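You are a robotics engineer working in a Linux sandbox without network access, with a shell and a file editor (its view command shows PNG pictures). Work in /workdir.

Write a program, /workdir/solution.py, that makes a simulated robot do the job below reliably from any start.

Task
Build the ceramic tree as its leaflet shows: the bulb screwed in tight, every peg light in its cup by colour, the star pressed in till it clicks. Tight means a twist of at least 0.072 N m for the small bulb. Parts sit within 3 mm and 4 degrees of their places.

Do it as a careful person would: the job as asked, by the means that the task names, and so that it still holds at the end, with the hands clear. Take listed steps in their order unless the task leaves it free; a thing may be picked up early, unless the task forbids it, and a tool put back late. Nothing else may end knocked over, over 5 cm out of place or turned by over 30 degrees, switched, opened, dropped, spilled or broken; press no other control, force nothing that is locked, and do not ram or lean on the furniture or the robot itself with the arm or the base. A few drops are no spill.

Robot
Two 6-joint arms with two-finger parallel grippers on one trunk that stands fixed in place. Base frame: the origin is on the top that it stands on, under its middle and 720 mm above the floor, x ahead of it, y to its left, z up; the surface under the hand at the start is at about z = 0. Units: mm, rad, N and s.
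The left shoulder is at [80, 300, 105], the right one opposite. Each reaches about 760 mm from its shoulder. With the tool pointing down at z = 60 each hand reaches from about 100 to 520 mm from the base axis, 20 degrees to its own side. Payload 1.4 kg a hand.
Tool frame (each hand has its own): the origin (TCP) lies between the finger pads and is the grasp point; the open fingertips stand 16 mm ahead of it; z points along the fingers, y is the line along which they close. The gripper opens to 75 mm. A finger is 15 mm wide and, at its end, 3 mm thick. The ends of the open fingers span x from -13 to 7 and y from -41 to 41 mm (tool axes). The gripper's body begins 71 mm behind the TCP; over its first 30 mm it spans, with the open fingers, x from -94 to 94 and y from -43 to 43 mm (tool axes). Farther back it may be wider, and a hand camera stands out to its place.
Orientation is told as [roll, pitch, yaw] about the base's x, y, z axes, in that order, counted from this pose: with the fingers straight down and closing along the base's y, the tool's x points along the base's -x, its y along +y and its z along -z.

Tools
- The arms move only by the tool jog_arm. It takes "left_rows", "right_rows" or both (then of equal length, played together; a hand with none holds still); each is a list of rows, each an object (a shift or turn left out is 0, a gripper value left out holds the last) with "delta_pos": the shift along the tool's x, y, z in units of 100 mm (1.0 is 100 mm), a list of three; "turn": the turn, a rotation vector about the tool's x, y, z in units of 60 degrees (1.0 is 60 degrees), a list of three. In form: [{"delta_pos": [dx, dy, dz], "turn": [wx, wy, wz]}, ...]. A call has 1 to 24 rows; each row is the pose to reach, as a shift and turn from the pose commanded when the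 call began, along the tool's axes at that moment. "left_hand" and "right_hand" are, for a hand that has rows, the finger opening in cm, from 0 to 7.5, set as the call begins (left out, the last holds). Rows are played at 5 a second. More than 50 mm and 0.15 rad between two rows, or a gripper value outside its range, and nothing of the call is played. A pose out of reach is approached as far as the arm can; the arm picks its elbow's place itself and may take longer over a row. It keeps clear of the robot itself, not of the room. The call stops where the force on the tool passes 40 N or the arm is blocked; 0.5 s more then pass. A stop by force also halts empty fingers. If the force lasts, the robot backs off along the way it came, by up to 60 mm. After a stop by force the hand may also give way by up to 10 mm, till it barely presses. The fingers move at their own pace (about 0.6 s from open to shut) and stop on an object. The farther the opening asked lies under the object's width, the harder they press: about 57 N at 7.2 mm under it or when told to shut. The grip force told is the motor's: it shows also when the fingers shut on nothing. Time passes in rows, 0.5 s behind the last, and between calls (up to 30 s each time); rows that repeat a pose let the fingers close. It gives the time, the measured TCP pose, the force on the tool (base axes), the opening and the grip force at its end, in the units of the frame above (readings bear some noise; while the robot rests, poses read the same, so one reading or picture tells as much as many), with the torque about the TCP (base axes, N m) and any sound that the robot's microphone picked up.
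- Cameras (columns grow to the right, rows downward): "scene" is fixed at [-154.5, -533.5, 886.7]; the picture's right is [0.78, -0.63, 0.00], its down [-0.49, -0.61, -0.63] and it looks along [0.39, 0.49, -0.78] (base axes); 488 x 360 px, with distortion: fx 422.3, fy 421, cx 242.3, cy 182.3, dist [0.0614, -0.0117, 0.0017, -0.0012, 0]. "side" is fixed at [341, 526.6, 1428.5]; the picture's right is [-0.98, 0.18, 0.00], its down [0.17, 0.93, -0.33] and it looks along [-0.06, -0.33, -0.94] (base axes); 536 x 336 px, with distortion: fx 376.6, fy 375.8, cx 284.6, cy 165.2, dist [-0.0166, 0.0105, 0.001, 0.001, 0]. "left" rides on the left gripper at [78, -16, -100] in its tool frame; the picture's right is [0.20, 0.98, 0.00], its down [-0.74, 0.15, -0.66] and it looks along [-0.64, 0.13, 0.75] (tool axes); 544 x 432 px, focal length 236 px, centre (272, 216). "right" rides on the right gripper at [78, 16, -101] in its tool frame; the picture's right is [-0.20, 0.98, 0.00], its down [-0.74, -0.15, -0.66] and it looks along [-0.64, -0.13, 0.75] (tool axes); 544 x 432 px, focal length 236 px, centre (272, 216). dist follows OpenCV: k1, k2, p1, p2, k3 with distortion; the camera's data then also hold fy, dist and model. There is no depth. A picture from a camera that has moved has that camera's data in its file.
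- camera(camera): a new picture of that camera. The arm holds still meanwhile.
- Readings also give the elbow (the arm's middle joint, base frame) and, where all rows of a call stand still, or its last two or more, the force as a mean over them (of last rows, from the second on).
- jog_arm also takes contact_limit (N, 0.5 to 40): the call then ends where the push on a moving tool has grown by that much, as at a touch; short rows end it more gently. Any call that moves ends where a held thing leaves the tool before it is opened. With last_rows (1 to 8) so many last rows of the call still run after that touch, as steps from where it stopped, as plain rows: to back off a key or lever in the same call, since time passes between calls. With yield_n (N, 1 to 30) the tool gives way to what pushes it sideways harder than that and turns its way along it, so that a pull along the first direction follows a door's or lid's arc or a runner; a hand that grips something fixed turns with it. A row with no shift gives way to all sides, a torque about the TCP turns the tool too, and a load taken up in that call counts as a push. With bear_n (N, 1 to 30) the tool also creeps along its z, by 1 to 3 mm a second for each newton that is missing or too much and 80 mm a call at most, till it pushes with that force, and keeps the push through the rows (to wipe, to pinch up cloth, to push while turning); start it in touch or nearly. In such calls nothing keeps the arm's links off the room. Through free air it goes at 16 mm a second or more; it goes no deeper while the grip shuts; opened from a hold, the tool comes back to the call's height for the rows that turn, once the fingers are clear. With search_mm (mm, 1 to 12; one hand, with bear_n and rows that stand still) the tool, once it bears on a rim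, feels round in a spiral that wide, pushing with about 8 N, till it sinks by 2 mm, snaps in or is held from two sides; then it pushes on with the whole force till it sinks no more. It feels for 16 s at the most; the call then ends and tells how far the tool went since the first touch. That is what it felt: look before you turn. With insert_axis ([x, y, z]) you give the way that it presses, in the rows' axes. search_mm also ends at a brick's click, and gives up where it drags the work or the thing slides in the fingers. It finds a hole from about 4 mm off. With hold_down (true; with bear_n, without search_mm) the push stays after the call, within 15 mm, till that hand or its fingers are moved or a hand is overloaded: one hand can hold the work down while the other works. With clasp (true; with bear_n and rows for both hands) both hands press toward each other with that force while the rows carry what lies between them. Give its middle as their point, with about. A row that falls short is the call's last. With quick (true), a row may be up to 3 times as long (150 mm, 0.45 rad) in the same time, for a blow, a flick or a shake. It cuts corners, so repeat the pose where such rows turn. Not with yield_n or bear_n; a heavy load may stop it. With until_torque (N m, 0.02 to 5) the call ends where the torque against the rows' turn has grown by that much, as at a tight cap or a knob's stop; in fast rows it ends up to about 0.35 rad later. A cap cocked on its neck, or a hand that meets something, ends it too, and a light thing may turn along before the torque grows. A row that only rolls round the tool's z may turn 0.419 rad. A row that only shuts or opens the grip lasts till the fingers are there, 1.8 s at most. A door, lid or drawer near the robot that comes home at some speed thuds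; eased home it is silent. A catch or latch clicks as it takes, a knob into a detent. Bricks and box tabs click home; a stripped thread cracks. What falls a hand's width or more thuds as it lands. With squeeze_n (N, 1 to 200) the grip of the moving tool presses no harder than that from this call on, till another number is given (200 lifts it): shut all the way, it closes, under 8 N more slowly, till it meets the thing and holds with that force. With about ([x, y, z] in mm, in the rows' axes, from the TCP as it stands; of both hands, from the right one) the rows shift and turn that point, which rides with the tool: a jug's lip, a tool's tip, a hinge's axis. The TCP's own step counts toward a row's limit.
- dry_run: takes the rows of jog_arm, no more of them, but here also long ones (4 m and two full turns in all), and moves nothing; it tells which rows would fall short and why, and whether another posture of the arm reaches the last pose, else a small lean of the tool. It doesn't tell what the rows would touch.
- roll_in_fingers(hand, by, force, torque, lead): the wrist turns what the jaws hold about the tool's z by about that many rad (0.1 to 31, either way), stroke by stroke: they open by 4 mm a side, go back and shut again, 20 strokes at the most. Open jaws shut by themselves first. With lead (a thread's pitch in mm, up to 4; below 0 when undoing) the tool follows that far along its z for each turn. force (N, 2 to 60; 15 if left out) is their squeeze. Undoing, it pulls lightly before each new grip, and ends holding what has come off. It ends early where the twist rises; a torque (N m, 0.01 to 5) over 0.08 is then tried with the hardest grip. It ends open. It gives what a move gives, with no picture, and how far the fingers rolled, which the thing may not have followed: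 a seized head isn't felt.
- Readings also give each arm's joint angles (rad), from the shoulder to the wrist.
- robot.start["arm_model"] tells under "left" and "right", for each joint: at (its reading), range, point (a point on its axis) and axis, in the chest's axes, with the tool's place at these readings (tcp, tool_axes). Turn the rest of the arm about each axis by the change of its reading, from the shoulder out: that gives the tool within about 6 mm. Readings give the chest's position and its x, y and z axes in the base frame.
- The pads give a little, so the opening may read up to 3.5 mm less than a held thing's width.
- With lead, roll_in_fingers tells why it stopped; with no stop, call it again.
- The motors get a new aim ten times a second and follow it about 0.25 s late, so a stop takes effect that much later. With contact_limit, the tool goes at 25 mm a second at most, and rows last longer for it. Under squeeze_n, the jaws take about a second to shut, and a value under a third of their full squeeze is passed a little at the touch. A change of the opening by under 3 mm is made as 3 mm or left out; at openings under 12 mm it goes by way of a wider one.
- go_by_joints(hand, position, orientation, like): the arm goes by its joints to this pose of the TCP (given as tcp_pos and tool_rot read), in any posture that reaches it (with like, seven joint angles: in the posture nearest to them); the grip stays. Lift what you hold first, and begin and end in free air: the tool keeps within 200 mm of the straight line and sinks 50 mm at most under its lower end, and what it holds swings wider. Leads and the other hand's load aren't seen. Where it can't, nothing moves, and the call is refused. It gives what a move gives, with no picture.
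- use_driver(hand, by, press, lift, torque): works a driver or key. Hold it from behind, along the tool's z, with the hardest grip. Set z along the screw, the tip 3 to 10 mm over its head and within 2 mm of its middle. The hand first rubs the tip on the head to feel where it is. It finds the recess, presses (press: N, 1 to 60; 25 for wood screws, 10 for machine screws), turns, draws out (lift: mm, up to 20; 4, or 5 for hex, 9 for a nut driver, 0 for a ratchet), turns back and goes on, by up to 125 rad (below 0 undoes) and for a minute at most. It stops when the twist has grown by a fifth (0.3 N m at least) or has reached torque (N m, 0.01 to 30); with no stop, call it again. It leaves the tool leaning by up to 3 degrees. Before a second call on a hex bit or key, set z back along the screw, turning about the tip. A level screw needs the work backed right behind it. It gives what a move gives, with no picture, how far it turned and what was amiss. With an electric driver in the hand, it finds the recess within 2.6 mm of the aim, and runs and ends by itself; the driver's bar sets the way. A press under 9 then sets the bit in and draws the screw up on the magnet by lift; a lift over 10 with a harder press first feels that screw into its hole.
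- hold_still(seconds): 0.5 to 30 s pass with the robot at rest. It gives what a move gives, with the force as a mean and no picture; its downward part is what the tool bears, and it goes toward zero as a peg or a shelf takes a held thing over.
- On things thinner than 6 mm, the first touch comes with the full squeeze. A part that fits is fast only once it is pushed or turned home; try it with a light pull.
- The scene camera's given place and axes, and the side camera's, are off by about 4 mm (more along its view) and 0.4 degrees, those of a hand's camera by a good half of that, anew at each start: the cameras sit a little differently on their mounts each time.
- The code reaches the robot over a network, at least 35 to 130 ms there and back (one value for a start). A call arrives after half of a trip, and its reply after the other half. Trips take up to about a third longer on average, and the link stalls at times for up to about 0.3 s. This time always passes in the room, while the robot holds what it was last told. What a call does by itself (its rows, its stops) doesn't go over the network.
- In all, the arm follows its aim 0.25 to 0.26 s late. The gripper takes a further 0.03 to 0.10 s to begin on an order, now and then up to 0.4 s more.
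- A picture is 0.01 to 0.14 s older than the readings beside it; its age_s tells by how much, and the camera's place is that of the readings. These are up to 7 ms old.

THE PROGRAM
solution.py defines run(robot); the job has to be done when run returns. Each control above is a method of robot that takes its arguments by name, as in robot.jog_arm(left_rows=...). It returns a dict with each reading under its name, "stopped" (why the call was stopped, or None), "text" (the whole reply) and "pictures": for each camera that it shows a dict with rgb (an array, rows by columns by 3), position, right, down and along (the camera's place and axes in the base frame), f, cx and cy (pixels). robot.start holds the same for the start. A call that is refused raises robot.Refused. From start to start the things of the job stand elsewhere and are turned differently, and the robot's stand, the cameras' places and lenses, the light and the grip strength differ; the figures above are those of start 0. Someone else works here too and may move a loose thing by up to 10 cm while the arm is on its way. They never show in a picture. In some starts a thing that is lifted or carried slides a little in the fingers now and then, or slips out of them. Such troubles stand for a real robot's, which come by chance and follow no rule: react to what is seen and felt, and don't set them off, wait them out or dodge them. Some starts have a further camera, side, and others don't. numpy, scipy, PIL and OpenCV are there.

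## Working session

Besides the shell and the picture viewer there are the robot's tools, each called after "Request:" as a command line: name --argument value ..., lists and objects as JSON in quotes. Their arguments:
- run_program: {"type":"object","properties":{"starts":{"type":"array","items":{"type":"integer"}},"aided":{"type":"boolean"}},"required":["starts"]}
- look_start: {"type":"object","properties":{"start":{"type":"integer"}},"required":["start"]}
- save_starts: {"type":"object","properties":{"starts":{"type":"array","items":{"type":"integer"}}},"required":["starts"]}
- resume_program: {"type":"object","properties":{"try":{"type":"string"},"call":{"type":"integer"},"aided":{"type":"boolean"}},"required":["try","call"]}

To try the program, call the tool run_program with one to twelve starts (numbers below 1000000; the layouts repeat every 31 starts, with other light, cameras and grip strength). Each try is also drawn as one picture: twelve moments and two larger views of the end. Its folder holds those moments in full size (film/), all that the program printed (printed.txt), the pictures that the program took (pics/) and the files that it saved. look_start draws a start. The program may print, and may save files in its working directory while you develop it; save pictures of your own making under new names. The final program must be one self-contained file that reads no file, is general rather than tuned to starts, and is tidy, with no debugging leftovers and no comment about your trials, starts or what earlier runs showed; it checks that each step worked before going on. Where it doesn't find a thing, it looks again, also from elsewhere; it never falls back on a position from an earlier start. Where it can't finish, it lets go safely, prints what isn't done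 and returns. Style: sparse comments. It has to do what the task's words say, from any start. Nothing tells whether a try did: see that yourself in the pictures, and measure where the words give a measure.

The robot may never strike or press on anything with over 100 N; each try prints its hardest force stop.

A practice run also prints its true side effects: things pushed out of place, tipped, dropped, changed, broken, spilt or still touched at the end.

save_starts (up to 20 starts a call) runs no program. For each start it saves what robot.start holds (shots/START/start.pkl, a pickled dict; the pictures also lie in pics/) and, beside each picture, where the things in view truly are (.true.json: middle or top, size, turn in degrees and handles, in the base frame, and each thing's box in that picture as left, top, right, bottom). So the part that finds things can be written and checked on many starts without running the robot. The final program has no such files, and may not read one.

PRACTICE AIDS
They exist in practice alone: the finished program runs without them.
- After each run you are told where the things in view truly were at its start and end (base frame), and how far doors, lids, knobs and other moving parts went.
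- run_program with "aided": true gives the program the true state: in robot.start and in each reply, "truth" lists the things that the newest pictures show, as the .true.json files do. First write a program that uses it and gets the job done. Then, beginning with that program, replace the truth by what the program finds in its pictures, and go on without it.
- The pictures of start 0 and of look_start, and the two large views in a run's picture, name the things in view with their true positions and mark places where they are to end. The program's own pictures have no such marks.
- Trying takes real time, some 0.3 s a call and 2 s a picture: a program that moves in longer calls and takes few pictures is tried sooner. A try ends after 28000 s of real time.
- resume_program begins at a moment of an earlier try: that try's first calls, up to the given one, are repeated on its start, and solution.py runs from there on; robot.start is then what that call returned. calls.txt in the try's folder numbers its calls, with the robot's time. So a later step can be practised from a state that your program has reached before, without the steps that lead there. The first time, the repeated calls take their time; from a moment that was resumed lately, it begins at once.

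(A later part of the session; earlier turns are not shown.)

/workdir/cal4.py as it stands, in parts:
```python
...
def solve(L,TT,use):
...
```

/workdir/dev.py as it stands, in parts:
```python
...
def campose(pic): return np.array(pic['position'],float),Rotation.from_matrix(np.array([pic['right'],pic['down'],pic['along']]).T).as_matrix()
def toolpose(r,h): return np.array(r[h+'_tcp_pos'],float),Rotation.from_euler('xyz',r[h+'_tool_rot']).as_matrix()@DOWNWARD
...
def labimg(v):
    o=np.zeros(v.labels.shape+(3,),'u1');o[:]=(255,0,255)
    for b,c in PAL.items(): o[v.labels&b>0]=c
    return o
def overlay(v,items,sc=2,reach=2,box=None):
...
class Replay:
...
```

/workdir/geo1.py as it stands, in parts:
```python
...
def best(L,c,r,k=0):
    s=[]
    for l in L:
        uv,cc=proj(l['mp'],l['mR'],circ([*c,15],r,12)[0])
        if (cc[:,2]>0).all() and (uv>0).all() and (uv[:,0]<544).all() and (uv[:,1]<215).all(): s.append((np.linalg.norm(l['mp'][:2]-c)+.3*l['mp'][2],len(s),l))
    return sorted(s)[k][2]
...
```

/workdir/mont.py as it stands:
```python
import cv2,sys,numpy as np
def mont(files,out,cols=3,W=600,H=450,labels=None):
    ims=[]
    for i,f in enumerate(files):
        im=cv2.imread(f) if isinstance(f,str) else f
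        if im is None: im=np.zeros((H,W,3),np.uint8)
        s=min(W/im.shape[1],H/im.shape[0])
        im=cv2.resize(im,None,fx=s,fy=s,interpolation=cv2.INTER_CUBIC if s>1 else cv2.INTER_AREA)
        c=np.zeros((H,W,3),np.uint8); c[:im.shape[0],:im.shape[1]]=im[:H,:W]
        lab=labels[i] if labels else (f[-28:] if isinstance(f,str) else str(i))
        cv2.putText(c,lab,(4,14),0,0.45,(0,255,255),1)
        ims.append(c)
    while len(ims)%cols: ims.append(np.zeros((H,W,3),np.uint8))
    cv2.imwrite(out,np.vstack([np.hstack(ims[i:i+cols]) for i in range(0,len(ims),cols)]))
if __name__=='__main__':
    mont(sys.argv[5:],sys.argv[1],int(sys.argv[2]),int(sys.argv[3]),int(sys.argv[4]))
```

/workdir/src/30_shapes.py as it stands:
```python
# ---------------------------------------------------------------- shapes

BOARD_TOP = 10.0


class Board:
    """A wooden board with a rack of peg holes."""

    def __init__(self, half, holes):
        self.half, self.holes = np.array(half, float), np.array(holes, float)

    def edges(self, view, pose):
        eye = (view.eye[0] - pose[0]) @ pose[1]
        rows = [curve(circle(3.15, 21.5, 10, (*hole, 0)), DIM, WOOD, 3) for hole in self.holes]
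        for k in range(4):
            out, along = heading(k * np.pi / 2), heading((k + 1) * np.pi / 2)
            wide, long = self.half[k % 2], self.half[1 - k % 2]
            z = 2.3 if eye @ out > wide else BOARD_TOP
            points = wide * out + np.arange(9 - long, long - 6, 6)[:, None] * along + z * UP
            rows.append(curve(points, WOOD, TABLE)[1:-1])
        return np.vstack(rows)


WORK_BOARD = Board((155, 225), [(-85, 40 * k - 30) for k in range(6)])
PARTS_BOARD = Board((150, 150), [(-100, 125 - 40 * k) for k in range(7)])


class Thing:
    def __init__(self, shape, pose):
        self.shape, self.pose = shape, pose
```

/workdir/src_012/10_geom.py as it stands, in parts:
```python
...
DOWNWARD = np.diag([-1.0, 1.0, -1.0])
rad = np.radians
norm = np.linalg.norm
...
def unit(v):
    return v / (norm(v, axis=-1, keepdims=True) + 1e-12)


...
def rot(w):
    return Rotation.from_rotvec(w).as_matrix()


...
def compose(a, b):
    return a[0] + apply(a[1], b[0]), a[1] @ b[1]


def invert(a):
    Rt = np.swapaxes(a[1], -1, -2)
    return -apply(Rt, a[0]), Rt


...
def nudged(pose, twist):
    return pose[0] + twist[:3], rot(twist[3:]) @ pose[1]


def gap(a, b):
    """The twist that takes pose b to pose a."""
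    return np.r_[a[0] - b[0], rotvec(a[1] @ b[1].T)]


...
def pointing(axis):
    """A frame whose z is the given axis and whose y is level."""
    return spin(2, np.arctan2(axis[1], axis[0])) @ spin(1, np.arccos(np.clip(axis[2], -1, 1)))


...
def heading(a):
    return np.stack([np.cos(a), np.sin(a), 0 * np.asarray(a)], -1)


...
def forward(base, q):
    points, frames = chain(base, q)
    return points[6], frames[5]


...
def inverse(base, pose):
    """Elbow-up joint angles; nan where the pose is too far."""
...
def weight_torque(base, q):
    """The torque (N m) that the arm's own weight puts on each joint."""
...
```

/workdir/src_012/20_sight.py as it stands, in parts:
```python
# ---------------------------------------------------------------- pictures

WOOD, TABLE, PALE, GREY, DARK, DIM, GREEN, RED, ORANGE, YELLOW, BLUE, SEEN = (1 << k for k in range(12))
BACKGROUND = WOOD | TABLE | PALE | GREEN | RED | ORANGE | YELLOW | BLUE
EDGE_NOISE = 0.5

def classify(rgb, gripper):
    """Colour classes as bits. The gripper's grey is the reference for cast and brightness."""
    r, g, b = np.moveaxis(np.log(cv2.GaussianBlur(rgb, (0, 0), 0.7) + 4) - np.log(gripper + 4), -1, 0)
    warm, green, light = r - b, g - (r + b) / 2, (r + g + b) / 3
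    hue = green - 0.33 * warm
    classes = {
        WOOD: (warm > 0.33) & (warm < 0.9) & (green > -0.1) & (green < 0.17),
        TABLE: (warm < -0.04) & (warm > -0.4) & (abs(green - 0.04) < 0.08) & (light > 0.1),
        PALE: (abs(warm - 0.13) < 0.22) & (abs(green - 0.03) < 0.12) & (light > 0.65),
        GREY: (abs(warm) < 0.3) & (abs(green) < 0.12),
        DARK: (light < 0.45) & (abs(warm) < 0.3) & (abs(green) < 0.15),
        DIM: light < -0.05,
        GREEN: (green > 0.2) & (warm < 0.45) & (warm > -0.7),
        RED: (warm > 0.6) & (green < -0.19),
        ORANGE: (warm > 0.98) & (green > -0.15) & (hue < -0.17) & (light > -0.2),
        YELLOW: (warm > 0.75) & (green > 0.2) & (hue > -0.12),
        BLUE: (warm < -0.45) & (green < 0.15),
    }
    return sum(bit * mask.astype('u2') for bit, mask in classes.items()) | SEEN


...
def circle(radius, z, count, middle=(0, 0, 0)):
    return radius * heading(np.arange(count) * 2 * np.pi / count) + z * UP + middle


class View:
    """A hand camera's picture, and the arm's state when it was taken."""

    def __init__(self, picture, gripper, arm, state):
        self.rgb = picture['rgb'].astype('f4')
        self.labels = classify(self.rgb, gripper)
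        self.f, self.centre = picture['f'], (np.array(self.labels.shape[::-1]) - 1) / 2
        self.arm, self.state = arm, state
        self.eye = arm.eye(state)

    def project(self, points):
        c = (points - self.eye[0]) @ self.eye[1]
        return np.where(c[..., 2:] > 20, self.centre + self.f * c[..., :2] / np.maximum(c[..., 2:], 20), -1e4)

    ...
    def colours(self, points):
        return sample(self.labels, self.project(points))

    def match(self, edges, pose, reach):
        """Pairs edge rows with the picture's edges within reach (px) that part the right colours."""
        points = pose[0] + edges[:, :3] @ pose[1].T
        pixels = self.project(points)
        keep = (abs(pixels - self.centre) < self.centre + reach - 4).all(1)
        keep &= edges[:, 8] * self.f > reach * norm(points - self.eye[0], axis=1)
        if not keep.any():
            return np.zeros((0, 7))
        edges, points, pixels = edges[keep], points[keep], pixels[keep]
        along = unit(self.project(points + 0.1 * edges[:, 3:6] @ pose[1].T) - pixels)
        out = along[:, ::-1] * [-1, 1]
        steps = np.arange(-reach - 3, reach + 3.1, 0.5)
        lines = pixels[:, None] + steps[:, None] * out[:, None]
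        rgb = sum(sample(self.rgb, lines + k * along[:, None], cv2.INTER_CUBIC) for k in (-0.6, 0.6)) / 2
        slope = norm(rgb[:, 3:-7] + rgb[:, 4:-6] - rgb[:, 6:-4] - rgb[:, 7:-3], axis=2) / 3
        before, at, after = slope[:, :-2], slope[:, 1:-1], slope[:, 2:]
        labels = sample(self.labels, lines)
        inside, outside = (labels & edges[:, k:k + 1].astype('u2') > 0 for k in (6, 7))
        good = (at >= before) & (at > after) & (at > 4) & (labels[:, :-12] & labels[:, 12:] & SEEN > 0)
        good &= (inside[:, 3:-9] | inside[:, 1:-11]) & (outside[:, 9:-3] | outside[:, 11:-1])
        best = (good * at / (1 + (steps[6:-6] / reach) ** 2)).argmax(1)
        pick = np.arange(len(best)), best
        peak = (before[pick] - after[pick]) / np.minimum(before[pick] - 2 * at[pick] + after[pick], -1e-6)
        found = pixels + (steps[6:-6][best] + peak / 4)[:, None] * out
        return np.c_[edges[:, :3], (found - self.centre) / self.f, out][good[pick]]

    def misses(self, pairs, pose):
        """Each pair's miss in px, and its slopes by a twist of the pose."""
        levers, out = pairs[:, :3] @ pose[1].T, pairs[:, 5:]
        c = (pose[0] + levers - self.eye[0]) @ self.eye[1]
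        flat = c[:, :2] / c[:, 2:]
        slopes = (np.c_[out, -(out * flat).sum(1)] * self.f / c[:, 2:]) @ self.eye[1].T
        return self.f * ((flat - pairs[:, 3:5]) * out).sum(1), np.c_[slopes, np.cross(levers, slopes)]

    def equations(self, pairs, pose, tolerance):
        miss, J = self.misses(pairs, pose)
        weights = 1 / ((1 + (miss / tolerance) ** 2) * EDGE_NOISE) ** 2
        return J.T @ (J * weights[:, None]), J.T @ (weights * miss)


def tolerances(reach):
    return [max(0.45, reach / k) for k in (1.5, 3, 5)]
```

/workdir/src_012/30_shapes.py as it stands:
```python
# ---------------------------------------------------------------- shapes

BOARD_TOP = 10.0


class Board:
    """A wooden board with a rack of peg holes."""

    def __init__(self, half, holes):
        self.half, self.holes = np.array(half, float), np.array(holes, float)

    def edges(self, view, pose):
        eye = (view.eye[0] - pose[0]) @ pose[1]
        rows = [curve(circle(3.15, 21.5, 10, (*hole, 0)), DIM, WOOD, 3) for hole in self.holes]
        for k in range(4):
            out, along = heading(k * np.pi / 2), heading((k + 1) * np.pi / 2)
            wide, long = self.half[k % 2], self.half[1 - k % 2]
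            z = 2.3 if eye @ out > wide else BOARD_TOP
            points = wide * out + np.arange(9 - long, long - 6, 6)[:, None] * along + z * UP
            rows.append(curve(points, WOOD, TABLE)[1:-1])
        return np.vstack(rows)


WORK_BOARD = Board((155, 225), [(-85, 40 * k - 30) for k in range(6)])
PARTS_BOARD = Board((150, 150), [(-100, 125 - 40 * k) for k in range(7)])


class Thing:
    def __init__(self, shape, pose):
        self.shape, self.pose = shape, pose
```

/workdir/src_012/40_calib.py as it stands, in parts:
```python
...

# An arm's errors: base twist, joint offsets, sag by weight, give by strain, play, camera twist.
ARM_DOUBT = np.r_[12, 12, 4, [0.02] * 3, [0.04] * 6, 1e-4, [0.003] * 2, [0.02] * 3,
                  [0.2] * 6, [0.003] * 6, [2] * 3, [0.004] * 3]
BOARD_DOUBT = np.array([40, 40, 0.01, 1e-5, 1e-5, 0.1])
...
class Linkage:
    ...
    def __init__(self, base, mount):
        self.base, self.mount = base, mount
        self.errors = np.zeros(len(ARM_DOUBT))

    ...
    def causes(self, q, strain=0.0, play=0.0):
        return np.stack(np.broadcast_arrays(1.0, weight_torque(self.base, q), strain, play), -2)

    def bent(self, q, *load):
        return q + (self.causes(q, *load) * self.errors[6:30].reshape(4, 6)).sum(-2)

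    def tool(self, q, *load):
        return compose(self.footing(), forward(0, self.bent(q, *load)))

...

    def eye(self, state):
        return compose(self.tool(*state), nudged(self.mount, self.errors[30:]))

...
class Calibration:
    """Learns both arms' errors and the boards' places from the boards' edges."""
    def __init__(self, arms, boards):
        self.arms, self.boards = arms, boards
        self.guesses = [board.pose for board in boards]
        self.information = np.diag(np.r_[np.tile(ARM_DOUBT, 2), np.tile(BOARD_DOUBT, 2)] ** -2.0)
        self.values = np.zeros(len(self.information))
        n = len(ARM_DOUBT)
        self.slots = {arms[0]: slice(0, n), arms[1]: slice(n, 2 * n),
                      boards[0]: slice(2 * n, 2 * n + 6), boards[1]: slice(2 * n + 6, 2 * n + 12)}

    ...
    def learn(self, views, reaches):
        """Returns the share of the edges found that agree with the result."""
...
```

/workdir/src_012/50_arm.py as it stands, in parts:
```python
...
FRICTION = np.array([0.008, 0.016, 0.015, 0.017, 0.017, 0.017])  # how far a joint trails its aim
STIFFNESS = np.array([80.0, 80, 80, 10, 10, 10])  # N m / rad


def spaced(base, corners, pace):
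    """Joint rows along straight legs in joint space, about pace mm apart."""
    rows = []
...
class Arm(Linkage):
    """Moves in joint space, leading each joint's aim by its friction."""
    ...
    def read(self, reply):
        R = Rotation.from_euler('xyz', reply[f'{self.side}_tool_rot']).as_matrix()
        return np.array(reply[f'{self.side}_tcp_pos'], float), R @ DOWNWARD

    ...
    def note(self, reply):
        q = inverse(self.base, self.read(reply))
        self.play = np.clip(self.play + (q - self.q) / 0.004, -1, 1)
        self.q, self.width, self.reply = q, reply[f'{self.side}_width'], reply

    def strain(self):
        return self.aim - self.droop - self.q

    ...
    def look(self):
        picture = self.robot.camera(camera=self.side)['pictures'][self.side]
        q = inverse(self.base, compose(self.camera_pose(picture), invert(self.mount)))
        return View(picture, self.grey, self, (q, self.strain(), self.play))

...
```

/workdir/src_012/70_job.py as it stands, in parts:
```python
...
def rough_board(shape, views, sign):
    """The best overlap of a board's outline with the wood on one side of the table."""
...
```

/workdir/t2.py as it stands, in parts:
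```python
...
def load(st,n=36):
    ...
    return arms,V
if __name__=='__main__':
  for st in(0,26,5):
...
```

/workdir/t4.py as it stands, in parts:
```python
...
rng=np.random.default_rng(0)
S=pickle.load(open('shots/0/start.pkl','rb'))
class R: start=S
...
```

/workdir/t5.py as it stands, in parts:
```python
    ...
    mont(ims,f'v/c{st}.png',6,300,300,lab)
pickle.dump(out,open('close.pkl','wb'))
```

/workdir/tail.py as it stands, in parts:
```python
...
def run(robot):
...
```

View /workdir/v/c7.png

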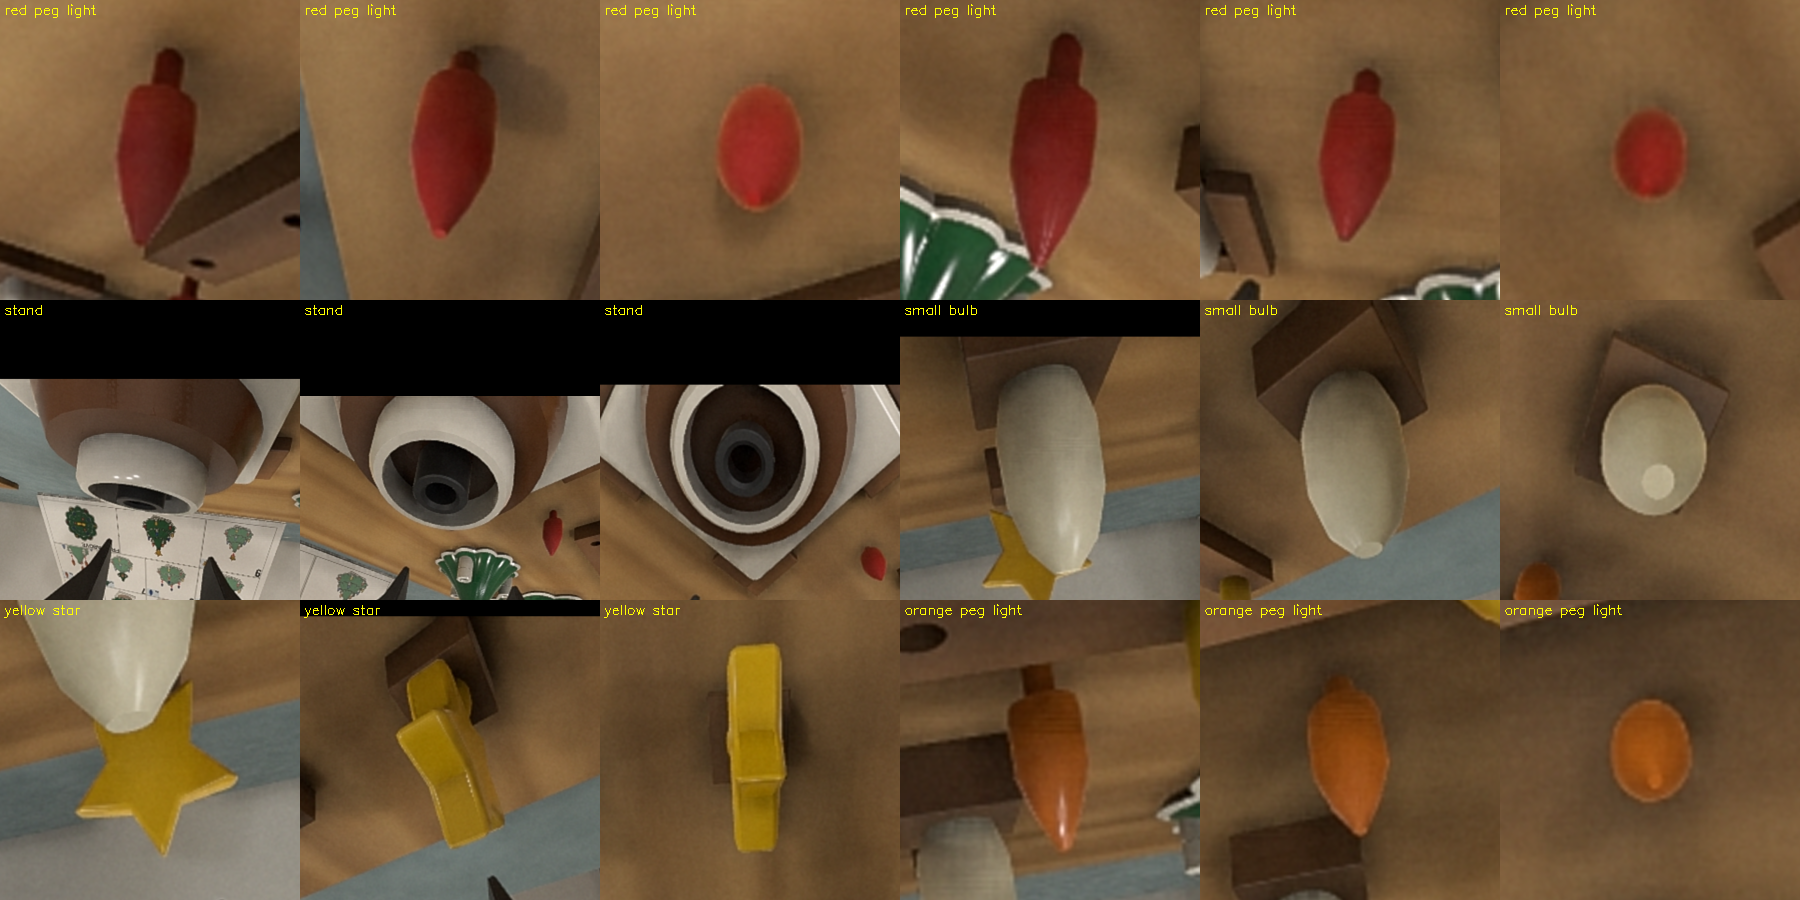

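```bash
cd /workdir && python3 - <<'E'
s=open('src/40_calib.py').read()
s=s.replace("""# An arm's errors: base twist, joint offsets, sag by weight, give by strain, play, camera twist.
ARM_DOUBT = np.r_[12, 12, 4, [0.02] * 3, [0.04] * 6, 1e-4, [0.003] * 2, [0.02] * 3,
                  [0.2] * 6, [0.003] * 6, [2] * 3, [0.004] * 3]""","""STIFFNESS = np.array([80.0, 80, 80, 10, 10, 10])  # N m / rad
# An arm's errors: twist of its base, joint offsets, give per N m, play, twist of its camera.
ARM_USUAL = np.r_[np.zeros(12), [0.0005] * 3, [0.008] * 3, -0.001, np.zeros(11)]
ARM_DOUBT = np.r_[12, 12, 4, [0.02] * 3, [0.04] * 6, [0.0007] * 3, [0.005] * 3,
                  0.001, [0.0005] * 5, [2] * 3, [0.004] * 3]""")
s=s.replace("self.errors = np.zeros(len(ARM_DOUBT))","self.errors = ARM_USUAL")
s=s.replace("np.broadcast_arrays(1.0, weight_torque(self.base, q), strain, play)","np.broadcast_arrays(1.0, weight_torque(self.base, q) - STIFFNESS * strain, play)")
s=s.replace("self.errors[6:30].reshape(4, 6)","self.errors[6:24].reshape(3, 6)").replace("self.errors[30:]","self.errors[24:]")
s=s.replace("self.values = np.zeros(len(self.information))","self.values = np.r_[ARM_USUAL, ARM_USUAL, np.zeros(12)]")
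open('src/40_calib.py','w').write(s)
s=open('src/50_arm.py').read()
s=s.replace("STIFFNESS = np.array([80.0, 80, 80, 10, 10, 10])  # N m / rad\n","")
s=s.replace("return self.aim - self.droop - self.q","return self.aim - self.q")
s=s.replace("return View(picture, self.grey, self, (q, self.strain(), self.play))","return View(picture, self, (q, self.strain(), self.play))")
open('src/50_arm.py','w').write(s)
s=open('src/20_sight.py').read()
s=s.replace("""    def __init__(self, picture, gripper, arm, state):
        self.rgb = picture['rgb'].astype('f4')
        self.labels = classify(self.rgb, gripper)
        self.f, self.centre = picture['f'], (np.array(self.labels.shape[::-1]) - 1) / 2
        self.arm, self.state = arm, state
        self.eye = arm.eye(state)
""","""    def __init__(self, picture, arm, state):
        self.rgb = picture['rgb'].astype('f4')
        self.labels = classify(self.rgb, arm.grey)
        self.f, self.centre = picture['f'], (np.array(self.labels.shape[::-1]) - 1) / 2
        self.arm, self.state = arm, state
        self.eye = arm.camera_mount()
        self.hide_gripper(arm.width)
        self.eye = arm.eye(state)

    def hide_gripper(self, opening):
        region = np.zeros(self.labels.shape, 'u1')
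        for piece in gripper_pieces(opening):
            cv2.fillConvexPoly(region, cv2.convexHull(self.project(piece).astype('i4')), 1)
        grey = cv2.dilate(region, np.ones((15, 15))) & (self.labels & (GREY | DARK) > 0)
        grey = cv2.morphologyEx(grey, cv2.MORPH_OPEN, np.ones((3, 3))) | cv2.erode(region, np.ones((25, 25)))
        self.labels[cv2.dilate(grey, np.ones((3, 3))) > 0] = 0
""")
s=s.replace("GREY: (abs(warm) < 0.3) & (abs(green) < 0.12),","GREY: (abs(warm) < 0.3) & (abs(green) < 0.12) & (light <= 0.65),")
s=s.replace("""        inside, outside = (labels & edges[:, k:k + 1].astype('u2') > 0 for k in (6, 7))
""","""        inside, outside = (labels & edges[:, k:k + 1].astype('u2') > 0 for k in (6, 7))
        outside &= ~inside
""")
s=s.replace("""class View:""","""def gripper_pieces(opening):
    \"\"\"Corners of the two fingers and the body, in the tool's frame.\"\"\"
    sections = ((16, -6, 3), (0, -20, 6), (-20, -40, 11), (-40, -65, 20), (-56, -94, 32))
    finger = np.array([(x, opening / 2 + y, z) for z, back, thick in sections for x in (back, 6) for y in (0, thick)])
    return finger, finger * [1, -1, 1], np.array(list(itertools.product((-94, 8), (-46, 46), (-55, -130))))


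class View:""")
s=s.replace("BACKGROUND = WOOD | TABLE | PALE | GREEN | RED | ORANGE | YELLOW | BLUE\n","")
s=s.replace("""def tolerances(reach):
    return [max(0.45, reach / k) for k in (1.5, 3, 5)]
""","""def tolerances(reach):
    return [max(0.45, reach / k) for k in (1.5, 3, 5)]


def fit(shape, guess, views, doubt, reaches=(5, 3, 2)):
    \"\"\"Refines a pose by the shape's edges. The columns of doubt are the twists that it may be off by.\"\"\"
    prior, pose = np.linalg.inv(doubt @ doubt.T), guess
    for reach in reaches:
        found = [(view, view.match(shape.edges(view, pose), pose, reach)) for view in views]
        for tolerance in tolerances(reach):
            H, g = prior, prior @ gap(pose, guess)
            for view, pairs in found:
                Hk, gk = view.equations(pairs, pose, tolerance)
                H, g = H + Hk, g + gk
            pose = nudged(pose, -np.linalg.solve(H, g))
    return pose


def agreement(shape, pose, view, slack=1.0):
    \"\"\"How many of the shape's edge points show where they should, and how many are in view.\"\"\"
    edges = shape.edges(view, pose)
    miss = view.misses(view.match(edges, pose, 2), pose)[0]
    visible = view.colours(pose[0] + edges[None, :, :3] @ pose[1].T) > 0 if len(edges) else 0
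    return np.array([np.sum(abs(miss) < slack), np.sum(visible)])
""")
open('src/20_sight.py','w').write(s)
s=open('src/40_calib.py').read()
s=s.replace("""    def eye(self, state):
        return compose(self.tool(*state), nudged(self.mount, self.errors[24:]))""","""    def camera_mount(self):
        return nudged(self.mount, self.errors[24:])

    def eye(self, state):
        return compose(self.tool(*state), self.camera_mount())""")
open('src/40_calib.py','w').write(s)
s=open('src/30_shapes.py').read()
s=s.replace("""class Board:""","""def lathe(profile):
    return np.vstack([circle(r, z, 28) for r, z in profile])


def outline(pieces, view, pose):
    \"\"\"Edge rows on the silhouette of convex pieces, each given as (corners, colour).\"\"\"
    hulls, rows = [], [np.zeros((0, 9))]
    for corners, colour in pieces:
        pixels = view.project(pose[0] + corners @ pose[1].T).astype('f4')
        if abs(pixels).max() > 1500:
            return rows[0]
        order = cv2.convexHull(pixels, clockwise=True, returnPoints=False)[:, 0]
        hulls.append(pixels[order])
        loop = corners[np.r_[order, order[0]]]
        marks = np.r_[0, np.cumsum(norm(np.roll(hulls[-1], -1, 0) - hulls[-1], axis=1))]
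        at = np.arange(0.5, marks[-1], 1.5)
        points = np.stack([np.interp(at, marks, c) for c in loop.T], 1)
        tangents = unit(np.diff(loop, axis=0))[np.searchsorted(marks, at) - 1]
        rows.append(np.c_[points, tangents, np.tile([colour, SEEN, np.inf], (len(at), 1))])
    for k in range(len(hulls)):
        pixels = view.project(pose[0] + rows[k + 1][:, :3] @ pose[1].T)
        for hull in hulls[:k] + hulls[k + 1:]:
            out = unit(np.roll(hull, -1, 0) - hull)[:, ::-1] * [-1, 1]
            clear = ((pixels[:, None] - hull) * out).sum(2).max(1) > 1.2
            rows[k + 1], pixels = rows[k + 1][clear], pixels[clear]
    return np.vstack(rows)


class Board:""")
open('src/30_shapes.py','w').write(s)
E
cat > t6.py <<'E'
from dev import *
D=pickle.load(open('close.pkl','rb'))
class FA:
    def __init__(s,g,w): s.grey=g;s.width=w
    def camera_mount(s): return s.m
    def eye(s,st): return st
S=pickle.load(open('shots/0/start.pkl','rb')); M={h:compose(invert(toolpose(S,h)),campose(S['pictures'][h])) for h in('left','right')}
def mk(rgb,eye,g,w,h):
    a=FA(g,w);a.m=M[h];return View(dict(rgb=rgb,f=236.2),a,eye)
VV={}
for st in D:
    g0=D[st]['views'][0][2]; hh=lambda g:'left' if (g==g0).all() else 'right'
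    VV[st]=[(o,mk(r,e,g,60,hh(g))) for o,r,e,g in D[st]['close']]+[(None,mk(r,e,g,75,hh(g))) for r,e,g in D[st]['views']]
class Sh:
    def __init__(s,profs,cols): s.profs=profs;s.cols=cols;s.pieces=[(lathe(p),c) for p,c in zip(profs,cols)]
    def edges(s,v,pose): return outline(s.pieces,v,pose)
COL=dict(red=RED,blue=BLUE,orange=ORANGE,yellow=YELLOW)
def items(key):
    out=[]
    for st in D:
        seen=[]
        for o,v in VV[st]:
            if o and key in o['name'] and o['centre'] not in seen:
                seen.append(o['centre']); off=np.r_[D[st]['boards'][0][0][:2]-[355,245],0]
                c=np.array(o['centre'])+off; vs=[w for _,w in VV[st] if norm(w.eye[0]-c)<260 and w.colours(c[None,None])[0,0]]
                out.append([o,c,vs])
    return out
def profile(its,profs,cols,half,iters=4):
    for it in its:
        o,c,vs=it[:3];sh=Sh(profs,cols(o));best=None
        for R in ([np.eye(3)] if o['tilt']<30 else [pointing(heading(a)) for a in np.arange(12)*np.pi/6]):
            p=fit(sh,(c-R[:,2]*half,R),vs,np.diag([5,5,3,.1,.1,.3] if o['tilt']>30 else [5,5,1,.01,.01,.01]),(12,6,3,2));a=sum(agreement(sh,p,v) for v in vs)
            if best is None or a[0]>best[0][0]: best=(a,p)
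        it.append(best[1]);print(o['name'],o['tilt'],len(vs),best[0],best[1][0],best[1][1][:,2])
    for k in range(iters):
        rows=[]
        for it in its:
            o,c,vs,p=it;sh=Sh(profs,cols(o)); p=it[3]=fit(sh,p,vs,np.diag([5,5,3,.1,.1,.3]),(2,2))
            for v in vs:
                if norm(v.eye[0]-c)>200: continue
                pr=v.match(sh.edges(v,p),p,2)
                if not len(pr): continue
                m,J=v.misses(pr,p); gl=J[:,:3]@p[1]; sc=norm(gl,axis=1); ra=unit(pr[:,:3]*[1,1,0])
                rows.append(np.c_[np.hypot(pr[:,0],pr[:,1]),pr[:,2],-m/sc,(gl*ra).sum(1)/sc,gl[:,2]/sc])
        R=np.vstack(rows); new=[]
        for pi,P in enumerate(profs):
            P=np.array(P,float); new.append(P)
        allv=np.vstack(new); A=np.zeros((len(R),2*len(allv))); segs=[];b=0
        for P in new: segs+=[(b+i,b+i+1) for i in range(len(P)-1)];b+=len(P)
        dist=[];U=[]
        for i,j in segs:
            d=allv[j]-allv[i];u=np.clip((R[:,:2]-allv[i])@d/(d@d),0,1);U.append(u);dist.append(norm(R[:,:2]-allv[i]-u[:,None]*d,axis=1))
        s=np.argmin(dist,0)
        for n,(si) in enumerate(s):
            i,j=segs[si];u=U[si][n];A[n,2*i:2*i+2]+=(1-u)*R[n,3:];A[n,2*j:2*j+2]+=u*R[n,3:]
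        w=1/(1+(R[:,2]/.3)**2); x=np.linalg.solve(A.T@(A*w[:,None])+np.eye(A.shape[1])*2,A.T@(w*R[:,2])); allv=allv+x.reshape(-1,2);b=0;profs=[]
        for P in new: profs.append(allv[b:b+len(P)]);b+=len(P)
        print('mad',np.median(abs(R[:,2])).round(3),len(R),[p.round(2).tolist() for p in profs])
    print([it[3][0][2].round(2) for it in its])
    return profs
if __name__=='__main__':
    its=items('peg');cols=lambda o:[COL[o['name'].split()[0]]]*2
    pr=profile(its,[[(1.7,0),(2.4,1),(2.4,10)],[(4.5,10),(5.6,12.5),(6.2,19),(4.3,26),(.8,33)]],cols,16.5,6)
    ims=[overlay(v,[(Sh(pr,cols(it[0])),it[3])],5,box=(it[1],38)) for it in its[::2] for v in it[2][:2]][:6]
    its=items('bulb');cols=lambda o:[GREY|PALE,PALE]
    pr=profile(its,[[(3,0),(5.5,2),(5.5,12)],[(6,12),(9,17),(11,29),(9,41),(3,50)]],cols,25,8)
    ims+=[overlay(v,[(Sh(pr,cols(it[0])),it[3])],4,box=(it[1],60)) for it in its for v in it[2][:3]]
    mont(ims+[labimg(VV[7][k][1]) for k in(1,4,7,13,19,22)],'v/a.png',6,300,300)
E
python3 t6.py
```

```text
red peg light 90 3 [189 232] [247.449 491.349   7.514] [-0.436  0.899 -0.029]
red peg light 0 4 [240 349] [201.655 164.849   0.79 ] [-0.002  0.011  1.   ]
yellow peg light 0 6 [300 549] [ 307.573 -391.594   10.674] [0.046 0.01  0.999]
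yellow peg light 0 3 [207 283] [ 243.644 -478.392   10.801] [-0.002 -0.001  1.   ]
red peg light 0 8 [416 554] [229.346 271.518  10.309] [ 0.005 -0.009  1.   ]
red peg light 0 9 [388 613] [287.642 178.2    10.496] [-0.005 -0.003  1.   ]
orange peg light 0 3 [132 236] [ 294.487 -408.993   10.936] [ 0.002 -0.014  1.   ]
mad 0.165 1955 [[[1.67, 0.08], [2.4, 1.03], [2.53, 10.0]], [[4.63, 9.91], [5.89, 12.24], [6.23, 19.07], [4.23, 26.03], [0.91, 32.91]]]
mad 0.138 2019 [[[1.64, 0.12], [2.39, 1.1], [2.61, 10.0]], [[4.79, 9.8], [5.99, 11.84], [6.23, 19.13], [4.18, 26.05], [0.95, 32.87]]]
mad 0.138 2067 [[[1.61, 0.15], [2.38, 1.16], [2.64, 10.0]], [[5.03, 9.63], [6.03, 11.43], [6.23, 19.2], [4.16, 26.06], [0.98, 32.84]]]
mad 0.142 2117 [[[1.59, 0.17], [2.38, 1.23], [2.67, 10.0]], [[5.32, 9.32], [6.03, 11.07], [6.23, 19.24], [4.15, 26.08], [0.98, 32.83]]]
mad 0.145 2196 [[[1.56, 0.2], [2.37, 1.3], [2.67, 10.0]], [[5.66, 9.12], [6.03, 10.86], [6.23, 19.27], [4.14, 26.09], [0.99, 32.82]]]
mad 0.138 2233 [[[1.5, 0.22], [2.36, 1.38], [2.67, 10.0]], [[5.76, 9.01], [6.02, 10.89], [6.23, 19.3], [4.12, 26.13], [1.01, 32.82]]]
[np.float64(7.14), np.float64(0.64), np.float64(10.84), np.float64(10.68), np.float64(10.32), np.float64(10.27), np.float64(10.41)]
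small bulb 94 6 [332 773] [ 392.904 -344.204   23.917] [-0.171 -0.981 -0.087]
small bulb 0 3 [194 488] [ 340.955 -422.923   12.448] [ 0.033 -0.03   0.999]
mad 0.309 696 [[[2.96, -0.03], [5.42, 2.02], [5.64, 12.0]], [[6.01, 11.99], [9.07, 17.03], [11.0, 29.33], [8.97, 41.14], [3.05, 49.93]]]
mad 0.298 702 [[[2.95, -0.08], [5.26, 2.03], [5.79, 12.0]], [[6.01, 12.0], [9.16, 17.06], [11.02, 29.63], [8.94, 41.27], [3.07, 49.86]]]
mad 0.289 710 [[[2.85, -0.14], [5.16, 2.07], [5.89, 11.99]], [[6.01, 12.0], [9.24, 17.06], [11.04, 29.97], [8.88, 41.45], [3.13, 49.75]]]
mad 0.27 723 [[[2.73, -0.18], [5.03, 2.08], [5.98, 11.98]], [[6.02, 11.99], [9.33, 17.06], [11.06, 30.25], [8.81, 41.6], [3.15, 49.64]]]
mad 0.267 745 [[[2.61, -0.23], [4.91, 2.1], [6.01, 11.98]], [[6.07, 11.96], [9.43, 17.05], [11.07, 30.5], [8.73, 41.74], [3.14, 49.58]]]
mad 0.27 766 [[[2.44, -0.31], [4.73, 2.09], [6.01, 11.98]], [[6.07, 11.95], [9.5, 17.03], [11.11, 30.71], [8.64, 41.88], [3.12, 49.49]]]
mad 0.244 773 [[[2.35, -0.38], [4.6, 2.07], [5.97, 11.99]], [[6.06, 11.96], [9.58, 17.04], [11.14, 30.85], [8.57, 42.0], [3.1, 49.4]]]
mad 0.255 776 [[[2.28, -0.46], [4.46, 2.02], [5.94, 11.99]], [[6.1, 11.93], [9.66, 16.99], [11.17, 31.0], [8.5, 42.13], [3.1, 49.34]]]
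[np.float64(24.61), np.float64(13.5)]
```

View /workdir/v/a.png

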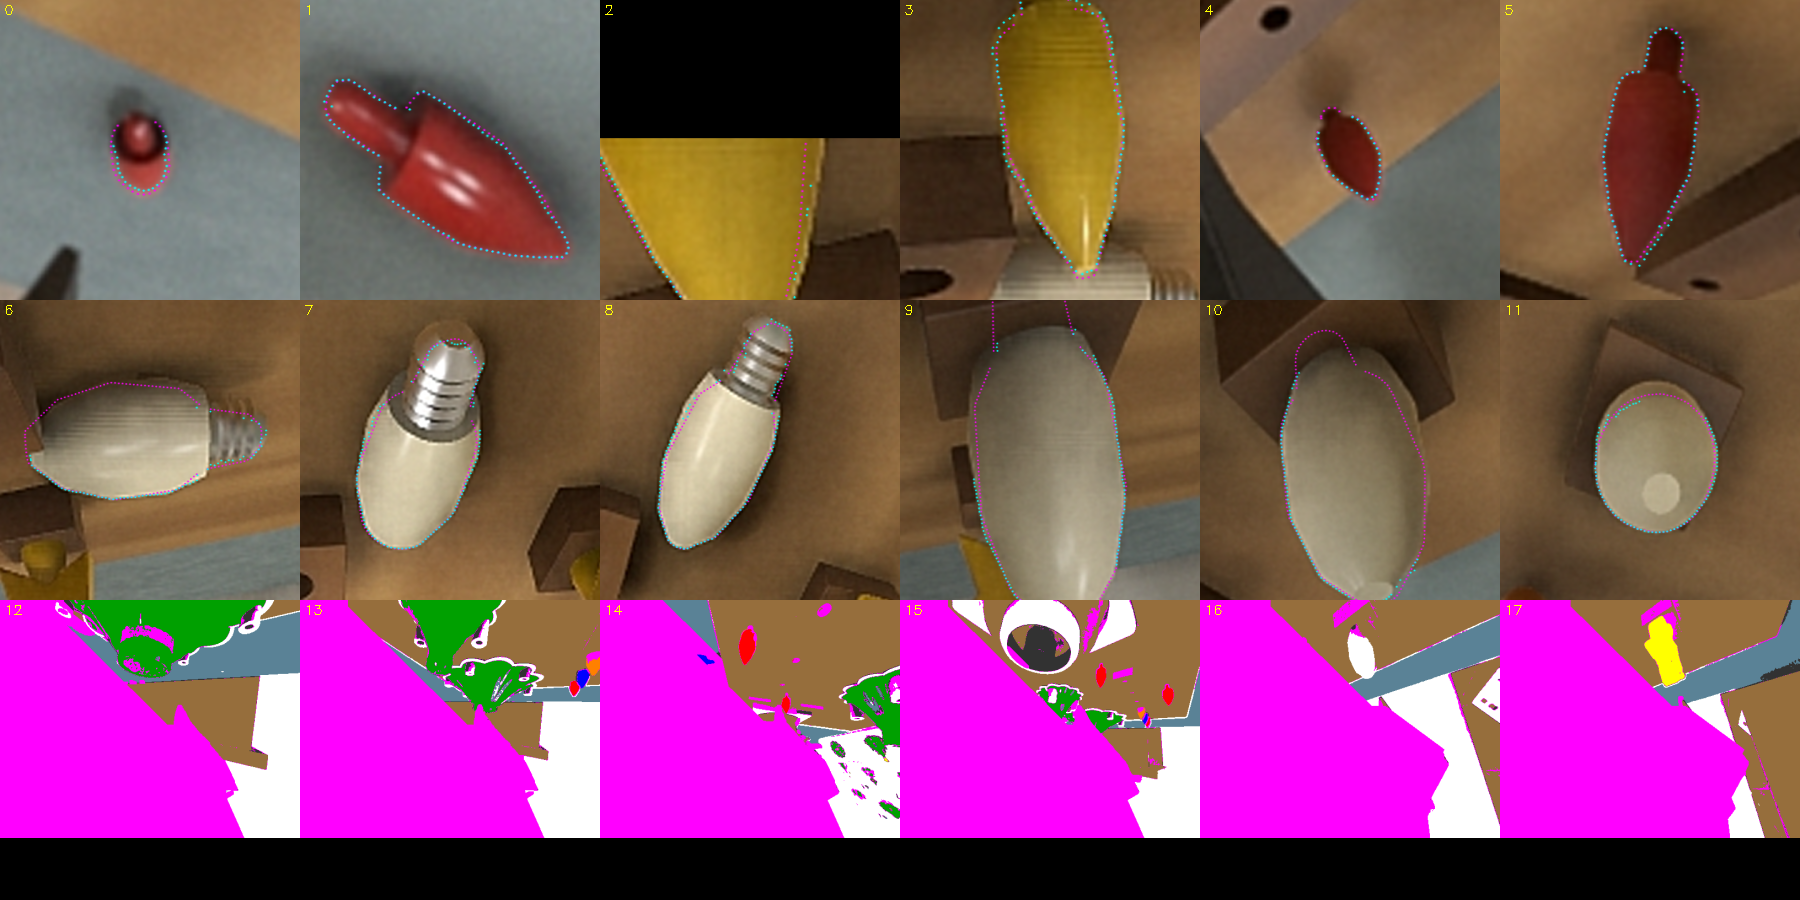

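```bash
cd /workdir && sed -i 's/(-46, 46), (-55, -130))/(-46, 46), (-55, -115))/' src/20_sight.py && python3 - <<'E'
s=open('t6.py').read()
s=s.replace("[[(1.7,0),(2.4,1),(2.4,10)],[(4.5,10),(5.6,12.5),(6.2,19),(4.3,26),(.8,33)]]","[[(1.5,0),(2.5,1.3),(2.5,9)],[(5.7,9),(6.0,14),(6.2,19),(4.2,26),(1,33)]]")
s=s.replace("[[(3,0),(5.5,2),(5.5,12)],[(6,12),(9,17),(11,29),(9,41),(3,50)]]","[[(3,0),(5.3,2.5),(5.3,12)],[(8.7,12),(10.5,20),(11,31),(8.5,42),(3.3,50)]]")
open('t6.py','w').write(s)
E
python3 t6.py | grep -v "^mad" ; python3 t6.py | grep "^mad" | sed -n '1p;6p;7p;10p;14p'
```

```text
red peg light 90 3 [229 241] [247.533 491.375   7.429] [-0.439  0.898 -0.026]
red peg light 0 4 [275 362] [201.628 164.852   0.648] [-0.001  0.011  1.   ]
yellow peg light 0 9 [476 718] [ 307.546 -391.551   10.419] [0.028 0.005 1.   ]
yellow peg light 0 7 [396 490] [ 243.793 -478.497   10.409] [0.001 0.    1.   ]
red peg light 0 8 [476 572] [229.449 271.358  10.296] [ 0.    -0.002  1.   ]
red peg light 0 10 [528 680] [287.687 178.201  10.349] [-0.008 -0.005  1.   ]
orange peg light 0 9 [349 609] [ 293.721 -408.946   10.854] [ 0.011 -0.009  1.   ]
[np.float64(7.24), np.float64(0.59), np.float64(10.21), np.float64(10.49), np.float64(10.29), np.float64(10.35), np.float64(10.85)]
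small bulb 94 9 [ 505 1085] [ 389.782 -344.09    25.685] [-0.08  -0.987 -0.142]
small bulb 0 10 [ 511 1233] [ 342.036 -423.574   13.557] [ 0.012 -0.01   1.   ]
[np.float64(23.06), np.float64(13.42)]
mad 0.15 2673 [[[1.52, 0.1], [2.43, 1.28], [2.55, 9.0]], [[5.78, 8.97], [6.08, 13.99], [6.22, 19.15], [4.18, 26.09], [1.03, 32.96]]]
mad 0.15 2714 [[[1.55, 0.25], [2.39, 1.35], [2.55, 9.0]], [[5.91, 9.05], [6.14, 13.92], [6.25, 19.46], [3.95, 26.69], [1.03, 32.94]]]
mad 0.28 1173 [[[2.86, -0.12], [5.12, 2.4], [5.21, 12.0]], [[8.6, 12.14], [10.62, 19.88], [11.09, 31.32], [8.48, 42.14], [3.16, 49.82]]]
mad 0.213 1202 [[[2.77, -0.41], [4.88, 2.38], [4.88, 12.0]], [[8.48, 12.42], [10.94, 19.57], [11.21, 32.17], [8.3, 42.79], [3.02, 49.27]]]
mad 0.182 1199 [[[2.91, -0.39], [4.66, 2.18], [4.64, 12.0]], [[8.67, 12.76], [11.1, 19.65], [11.21, 32.74], [8.14, 43.2], [2.99, 49.23]]]
```

View /workdir/v/a.png

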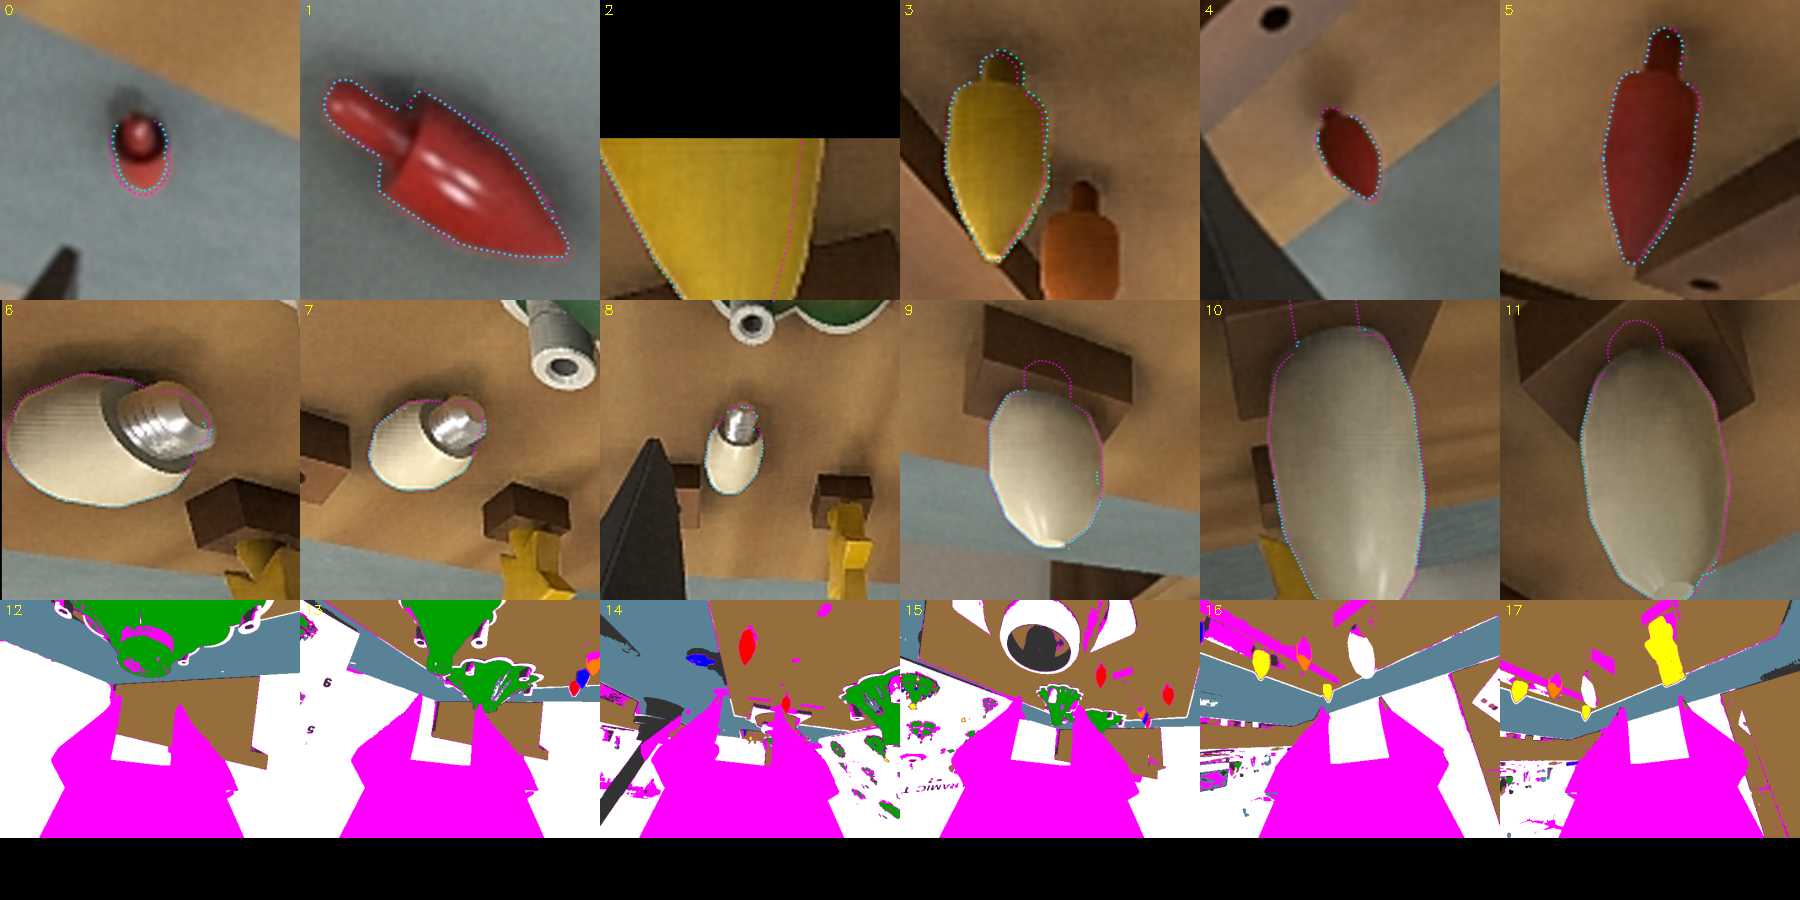

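```bash
cd /workdir && cat >> dev.py <<'E'
def logviews(d):
    """Rebuilds arms and views from a recorded run."""
    R=Replay(d);arms={h:Arm(R,h) for h in('left','right')};V=[]
    for i,(n,k,o) in enumerate(R.log):
        if isinstance(o,str): continue
        if n=='camera':
            if k['camera'] in arms:
                R.i=i;v=arms[k['camera']].look();v.call=i+1;V.append(v)
            continue
        if n=='dry_run': continue
        for h,a in arms.items():
            if n=='go_by_joints' and k['hand']==h: a.aim=inverse(a.base,(np.array(k['position']),Rotation.from_euler('xyz',k['orientation']).as_matrix()@DOWNWARD))
            elif n=='jog_arm' and h+'_rows' in k:
                r=k[h+'_rows'][-1];a.aim=inverse(a.base,compose(forward(a.base,a.aim),(np.array(r['delta_pos'])*100,rot(np.array(r['turn'])*rad(60)))))
            elif k.get('hand')!=h: continue
            a.note(o)
    return list(arms.values()),V
def calibrated(d,n=22):
    arms,V=logviews(d);B=[rough_board(WORK_BOARD,V[:n],1),rough_board(PARTS_BOARD,V[:n],-1)];C=Calibration(arms,B);C.learn(V[:n],(50,30,14,6,3,2))
    return arms,V,C
E
python3 - <<'E'
s=open('/workdir/src/30_shapes.py').read()
s=s.replace("circle(3.15, 21.5, 10","circle(3.15, 21, 10").replace("z = 2.3 if eye @ out > wide else BOARD_TOP","z = 1.8 if eye @ out > wide else BOARD_TOP - 0.5")
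open('/workdir/src/30_shapes.py','w').write(s)
s=open('/workdir/src/20_sight.py').read()
s=s.replace("WOOD, TABLE, PALE, GREY, DARK, DIM, GREEN, RED, ORANGE, YELLOW, BLUE, SEEN = (1 << k for k in range(12))","WOOD, TABLE, PALE, CREAM, GREY, DARK, DIM, GREEN, RED, ORANGE, YELLOW, BLUE, SEEN = (1 << k for k in range(13))")
s=s.replace("        GREY: (abs","        CREAM: (abs(warm - 0.27) < 0.18) & (abs(green - 0.05) < 0.08) & (light > 0.3),\n        GREY: (abs")
open('/workdir/src/20_sight.py','w').write(s)
E
cat > t7.py <<'E'
from dev import *
out={}
for st in(3,7):
    arms,V,C=calibrated(f'runs/012_start{st}')
    for v in V[22:]: v.eye=v.arm.eye(v.state)
    print(C.learn(V[22:],(4,2,2)),[b.pose[0] for b in C.boards])
    for a in arms: print(a.errors[:3],(a.errors[3:24]*1e3).round(1),a.errors[24:27],(a.errors[27:]*1e3).round(1))
    for v in V: v.arm=None
    out[st]=(V,[b.pose for b in C.boards],Replay(f'runs/012_start{st}').start['truth'])
pickle.dump(out,open('close2.pkl','wb'))
V,B,T=out[3];ims=[]
for name in('large','medium','small tree'):
    o=[o for o in T if name in o['name']][0];c=np.array(o['centre'])+np.r_[B[0][0][:2]-[355,245],0]
    vs=sorted([v for v in V if v.colours(c[None,None])[0,0] and norm(v.eye[0]-c)<250],key=lambda v:(v.eye[0]-c)[2]/norm(v.eye[0]-c))
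    for v in vs[:2]+vs[-1:]: ims.append(overlay(v,[],3,box=(c,o['size'][0]*.55*v.f/norm(v.eye[0]-c)+10)))
mont(ims,'v/a.png',3,560,560)
E
python3 t7.py
```

```text
0.964274423016124 [array([365.051, 243.6  ,   0.001]), array([ 379.743, -331.384,   -0.001])]
[-4.847  1.446  3.463] [ -1.3 -16.6  -1.3 -10.8   8.    5.4 -74.3  -9.7  -2.1   1.5   0.5   0.5   5.6   9.1   4.4  -0.3   0.1   0.1  -0.3  -0.3  -0.3] [-0.696 -0.526 -1.183] [ 1.5 -0.5  0.3]
[ 2.166  0.155 -2.115] [  1.1 -21.8   0.   -1.2  13.1  -7.2 -11.2  26.2  39.    1.6   0.7   0.3   5.7  10.3   7.   -0.8  -0.1  -0.    0.   -0.   -0.4] [-1.763 -2.516 -1.374] [ 0.1 -1.9  1.5]
0.9586442786069652 [array([357.162, 244.26 ,   0.001]), array([ 359.927, -355.222,   -0.001])]
[ 3.865  0.449 -1.043] [  0.4 -13.7   1.  -13.1   4.5  -3.2   5.9 -19.1 -16.2   1.5   0.5   0.6   5.3   9.5   5.8  -1.3   0.1   0.1  -0.2  -0.2   0. ] [-0.38  -0.209  0.643] [-2.   0.9 -0. ]
[-3.603  0.087 -1.922] [ 0.4 -7.4  0.1  0.5 -1.  -2.4 -4.9 23.5 40.6  1.2  0.5 -0.1  6.   9.6  3.6 -0.8  0.1 -0.2 -0.3 -0.4  0.3] [ 2.23  -0.29   0.393] [1.9 5.  0.7]
```

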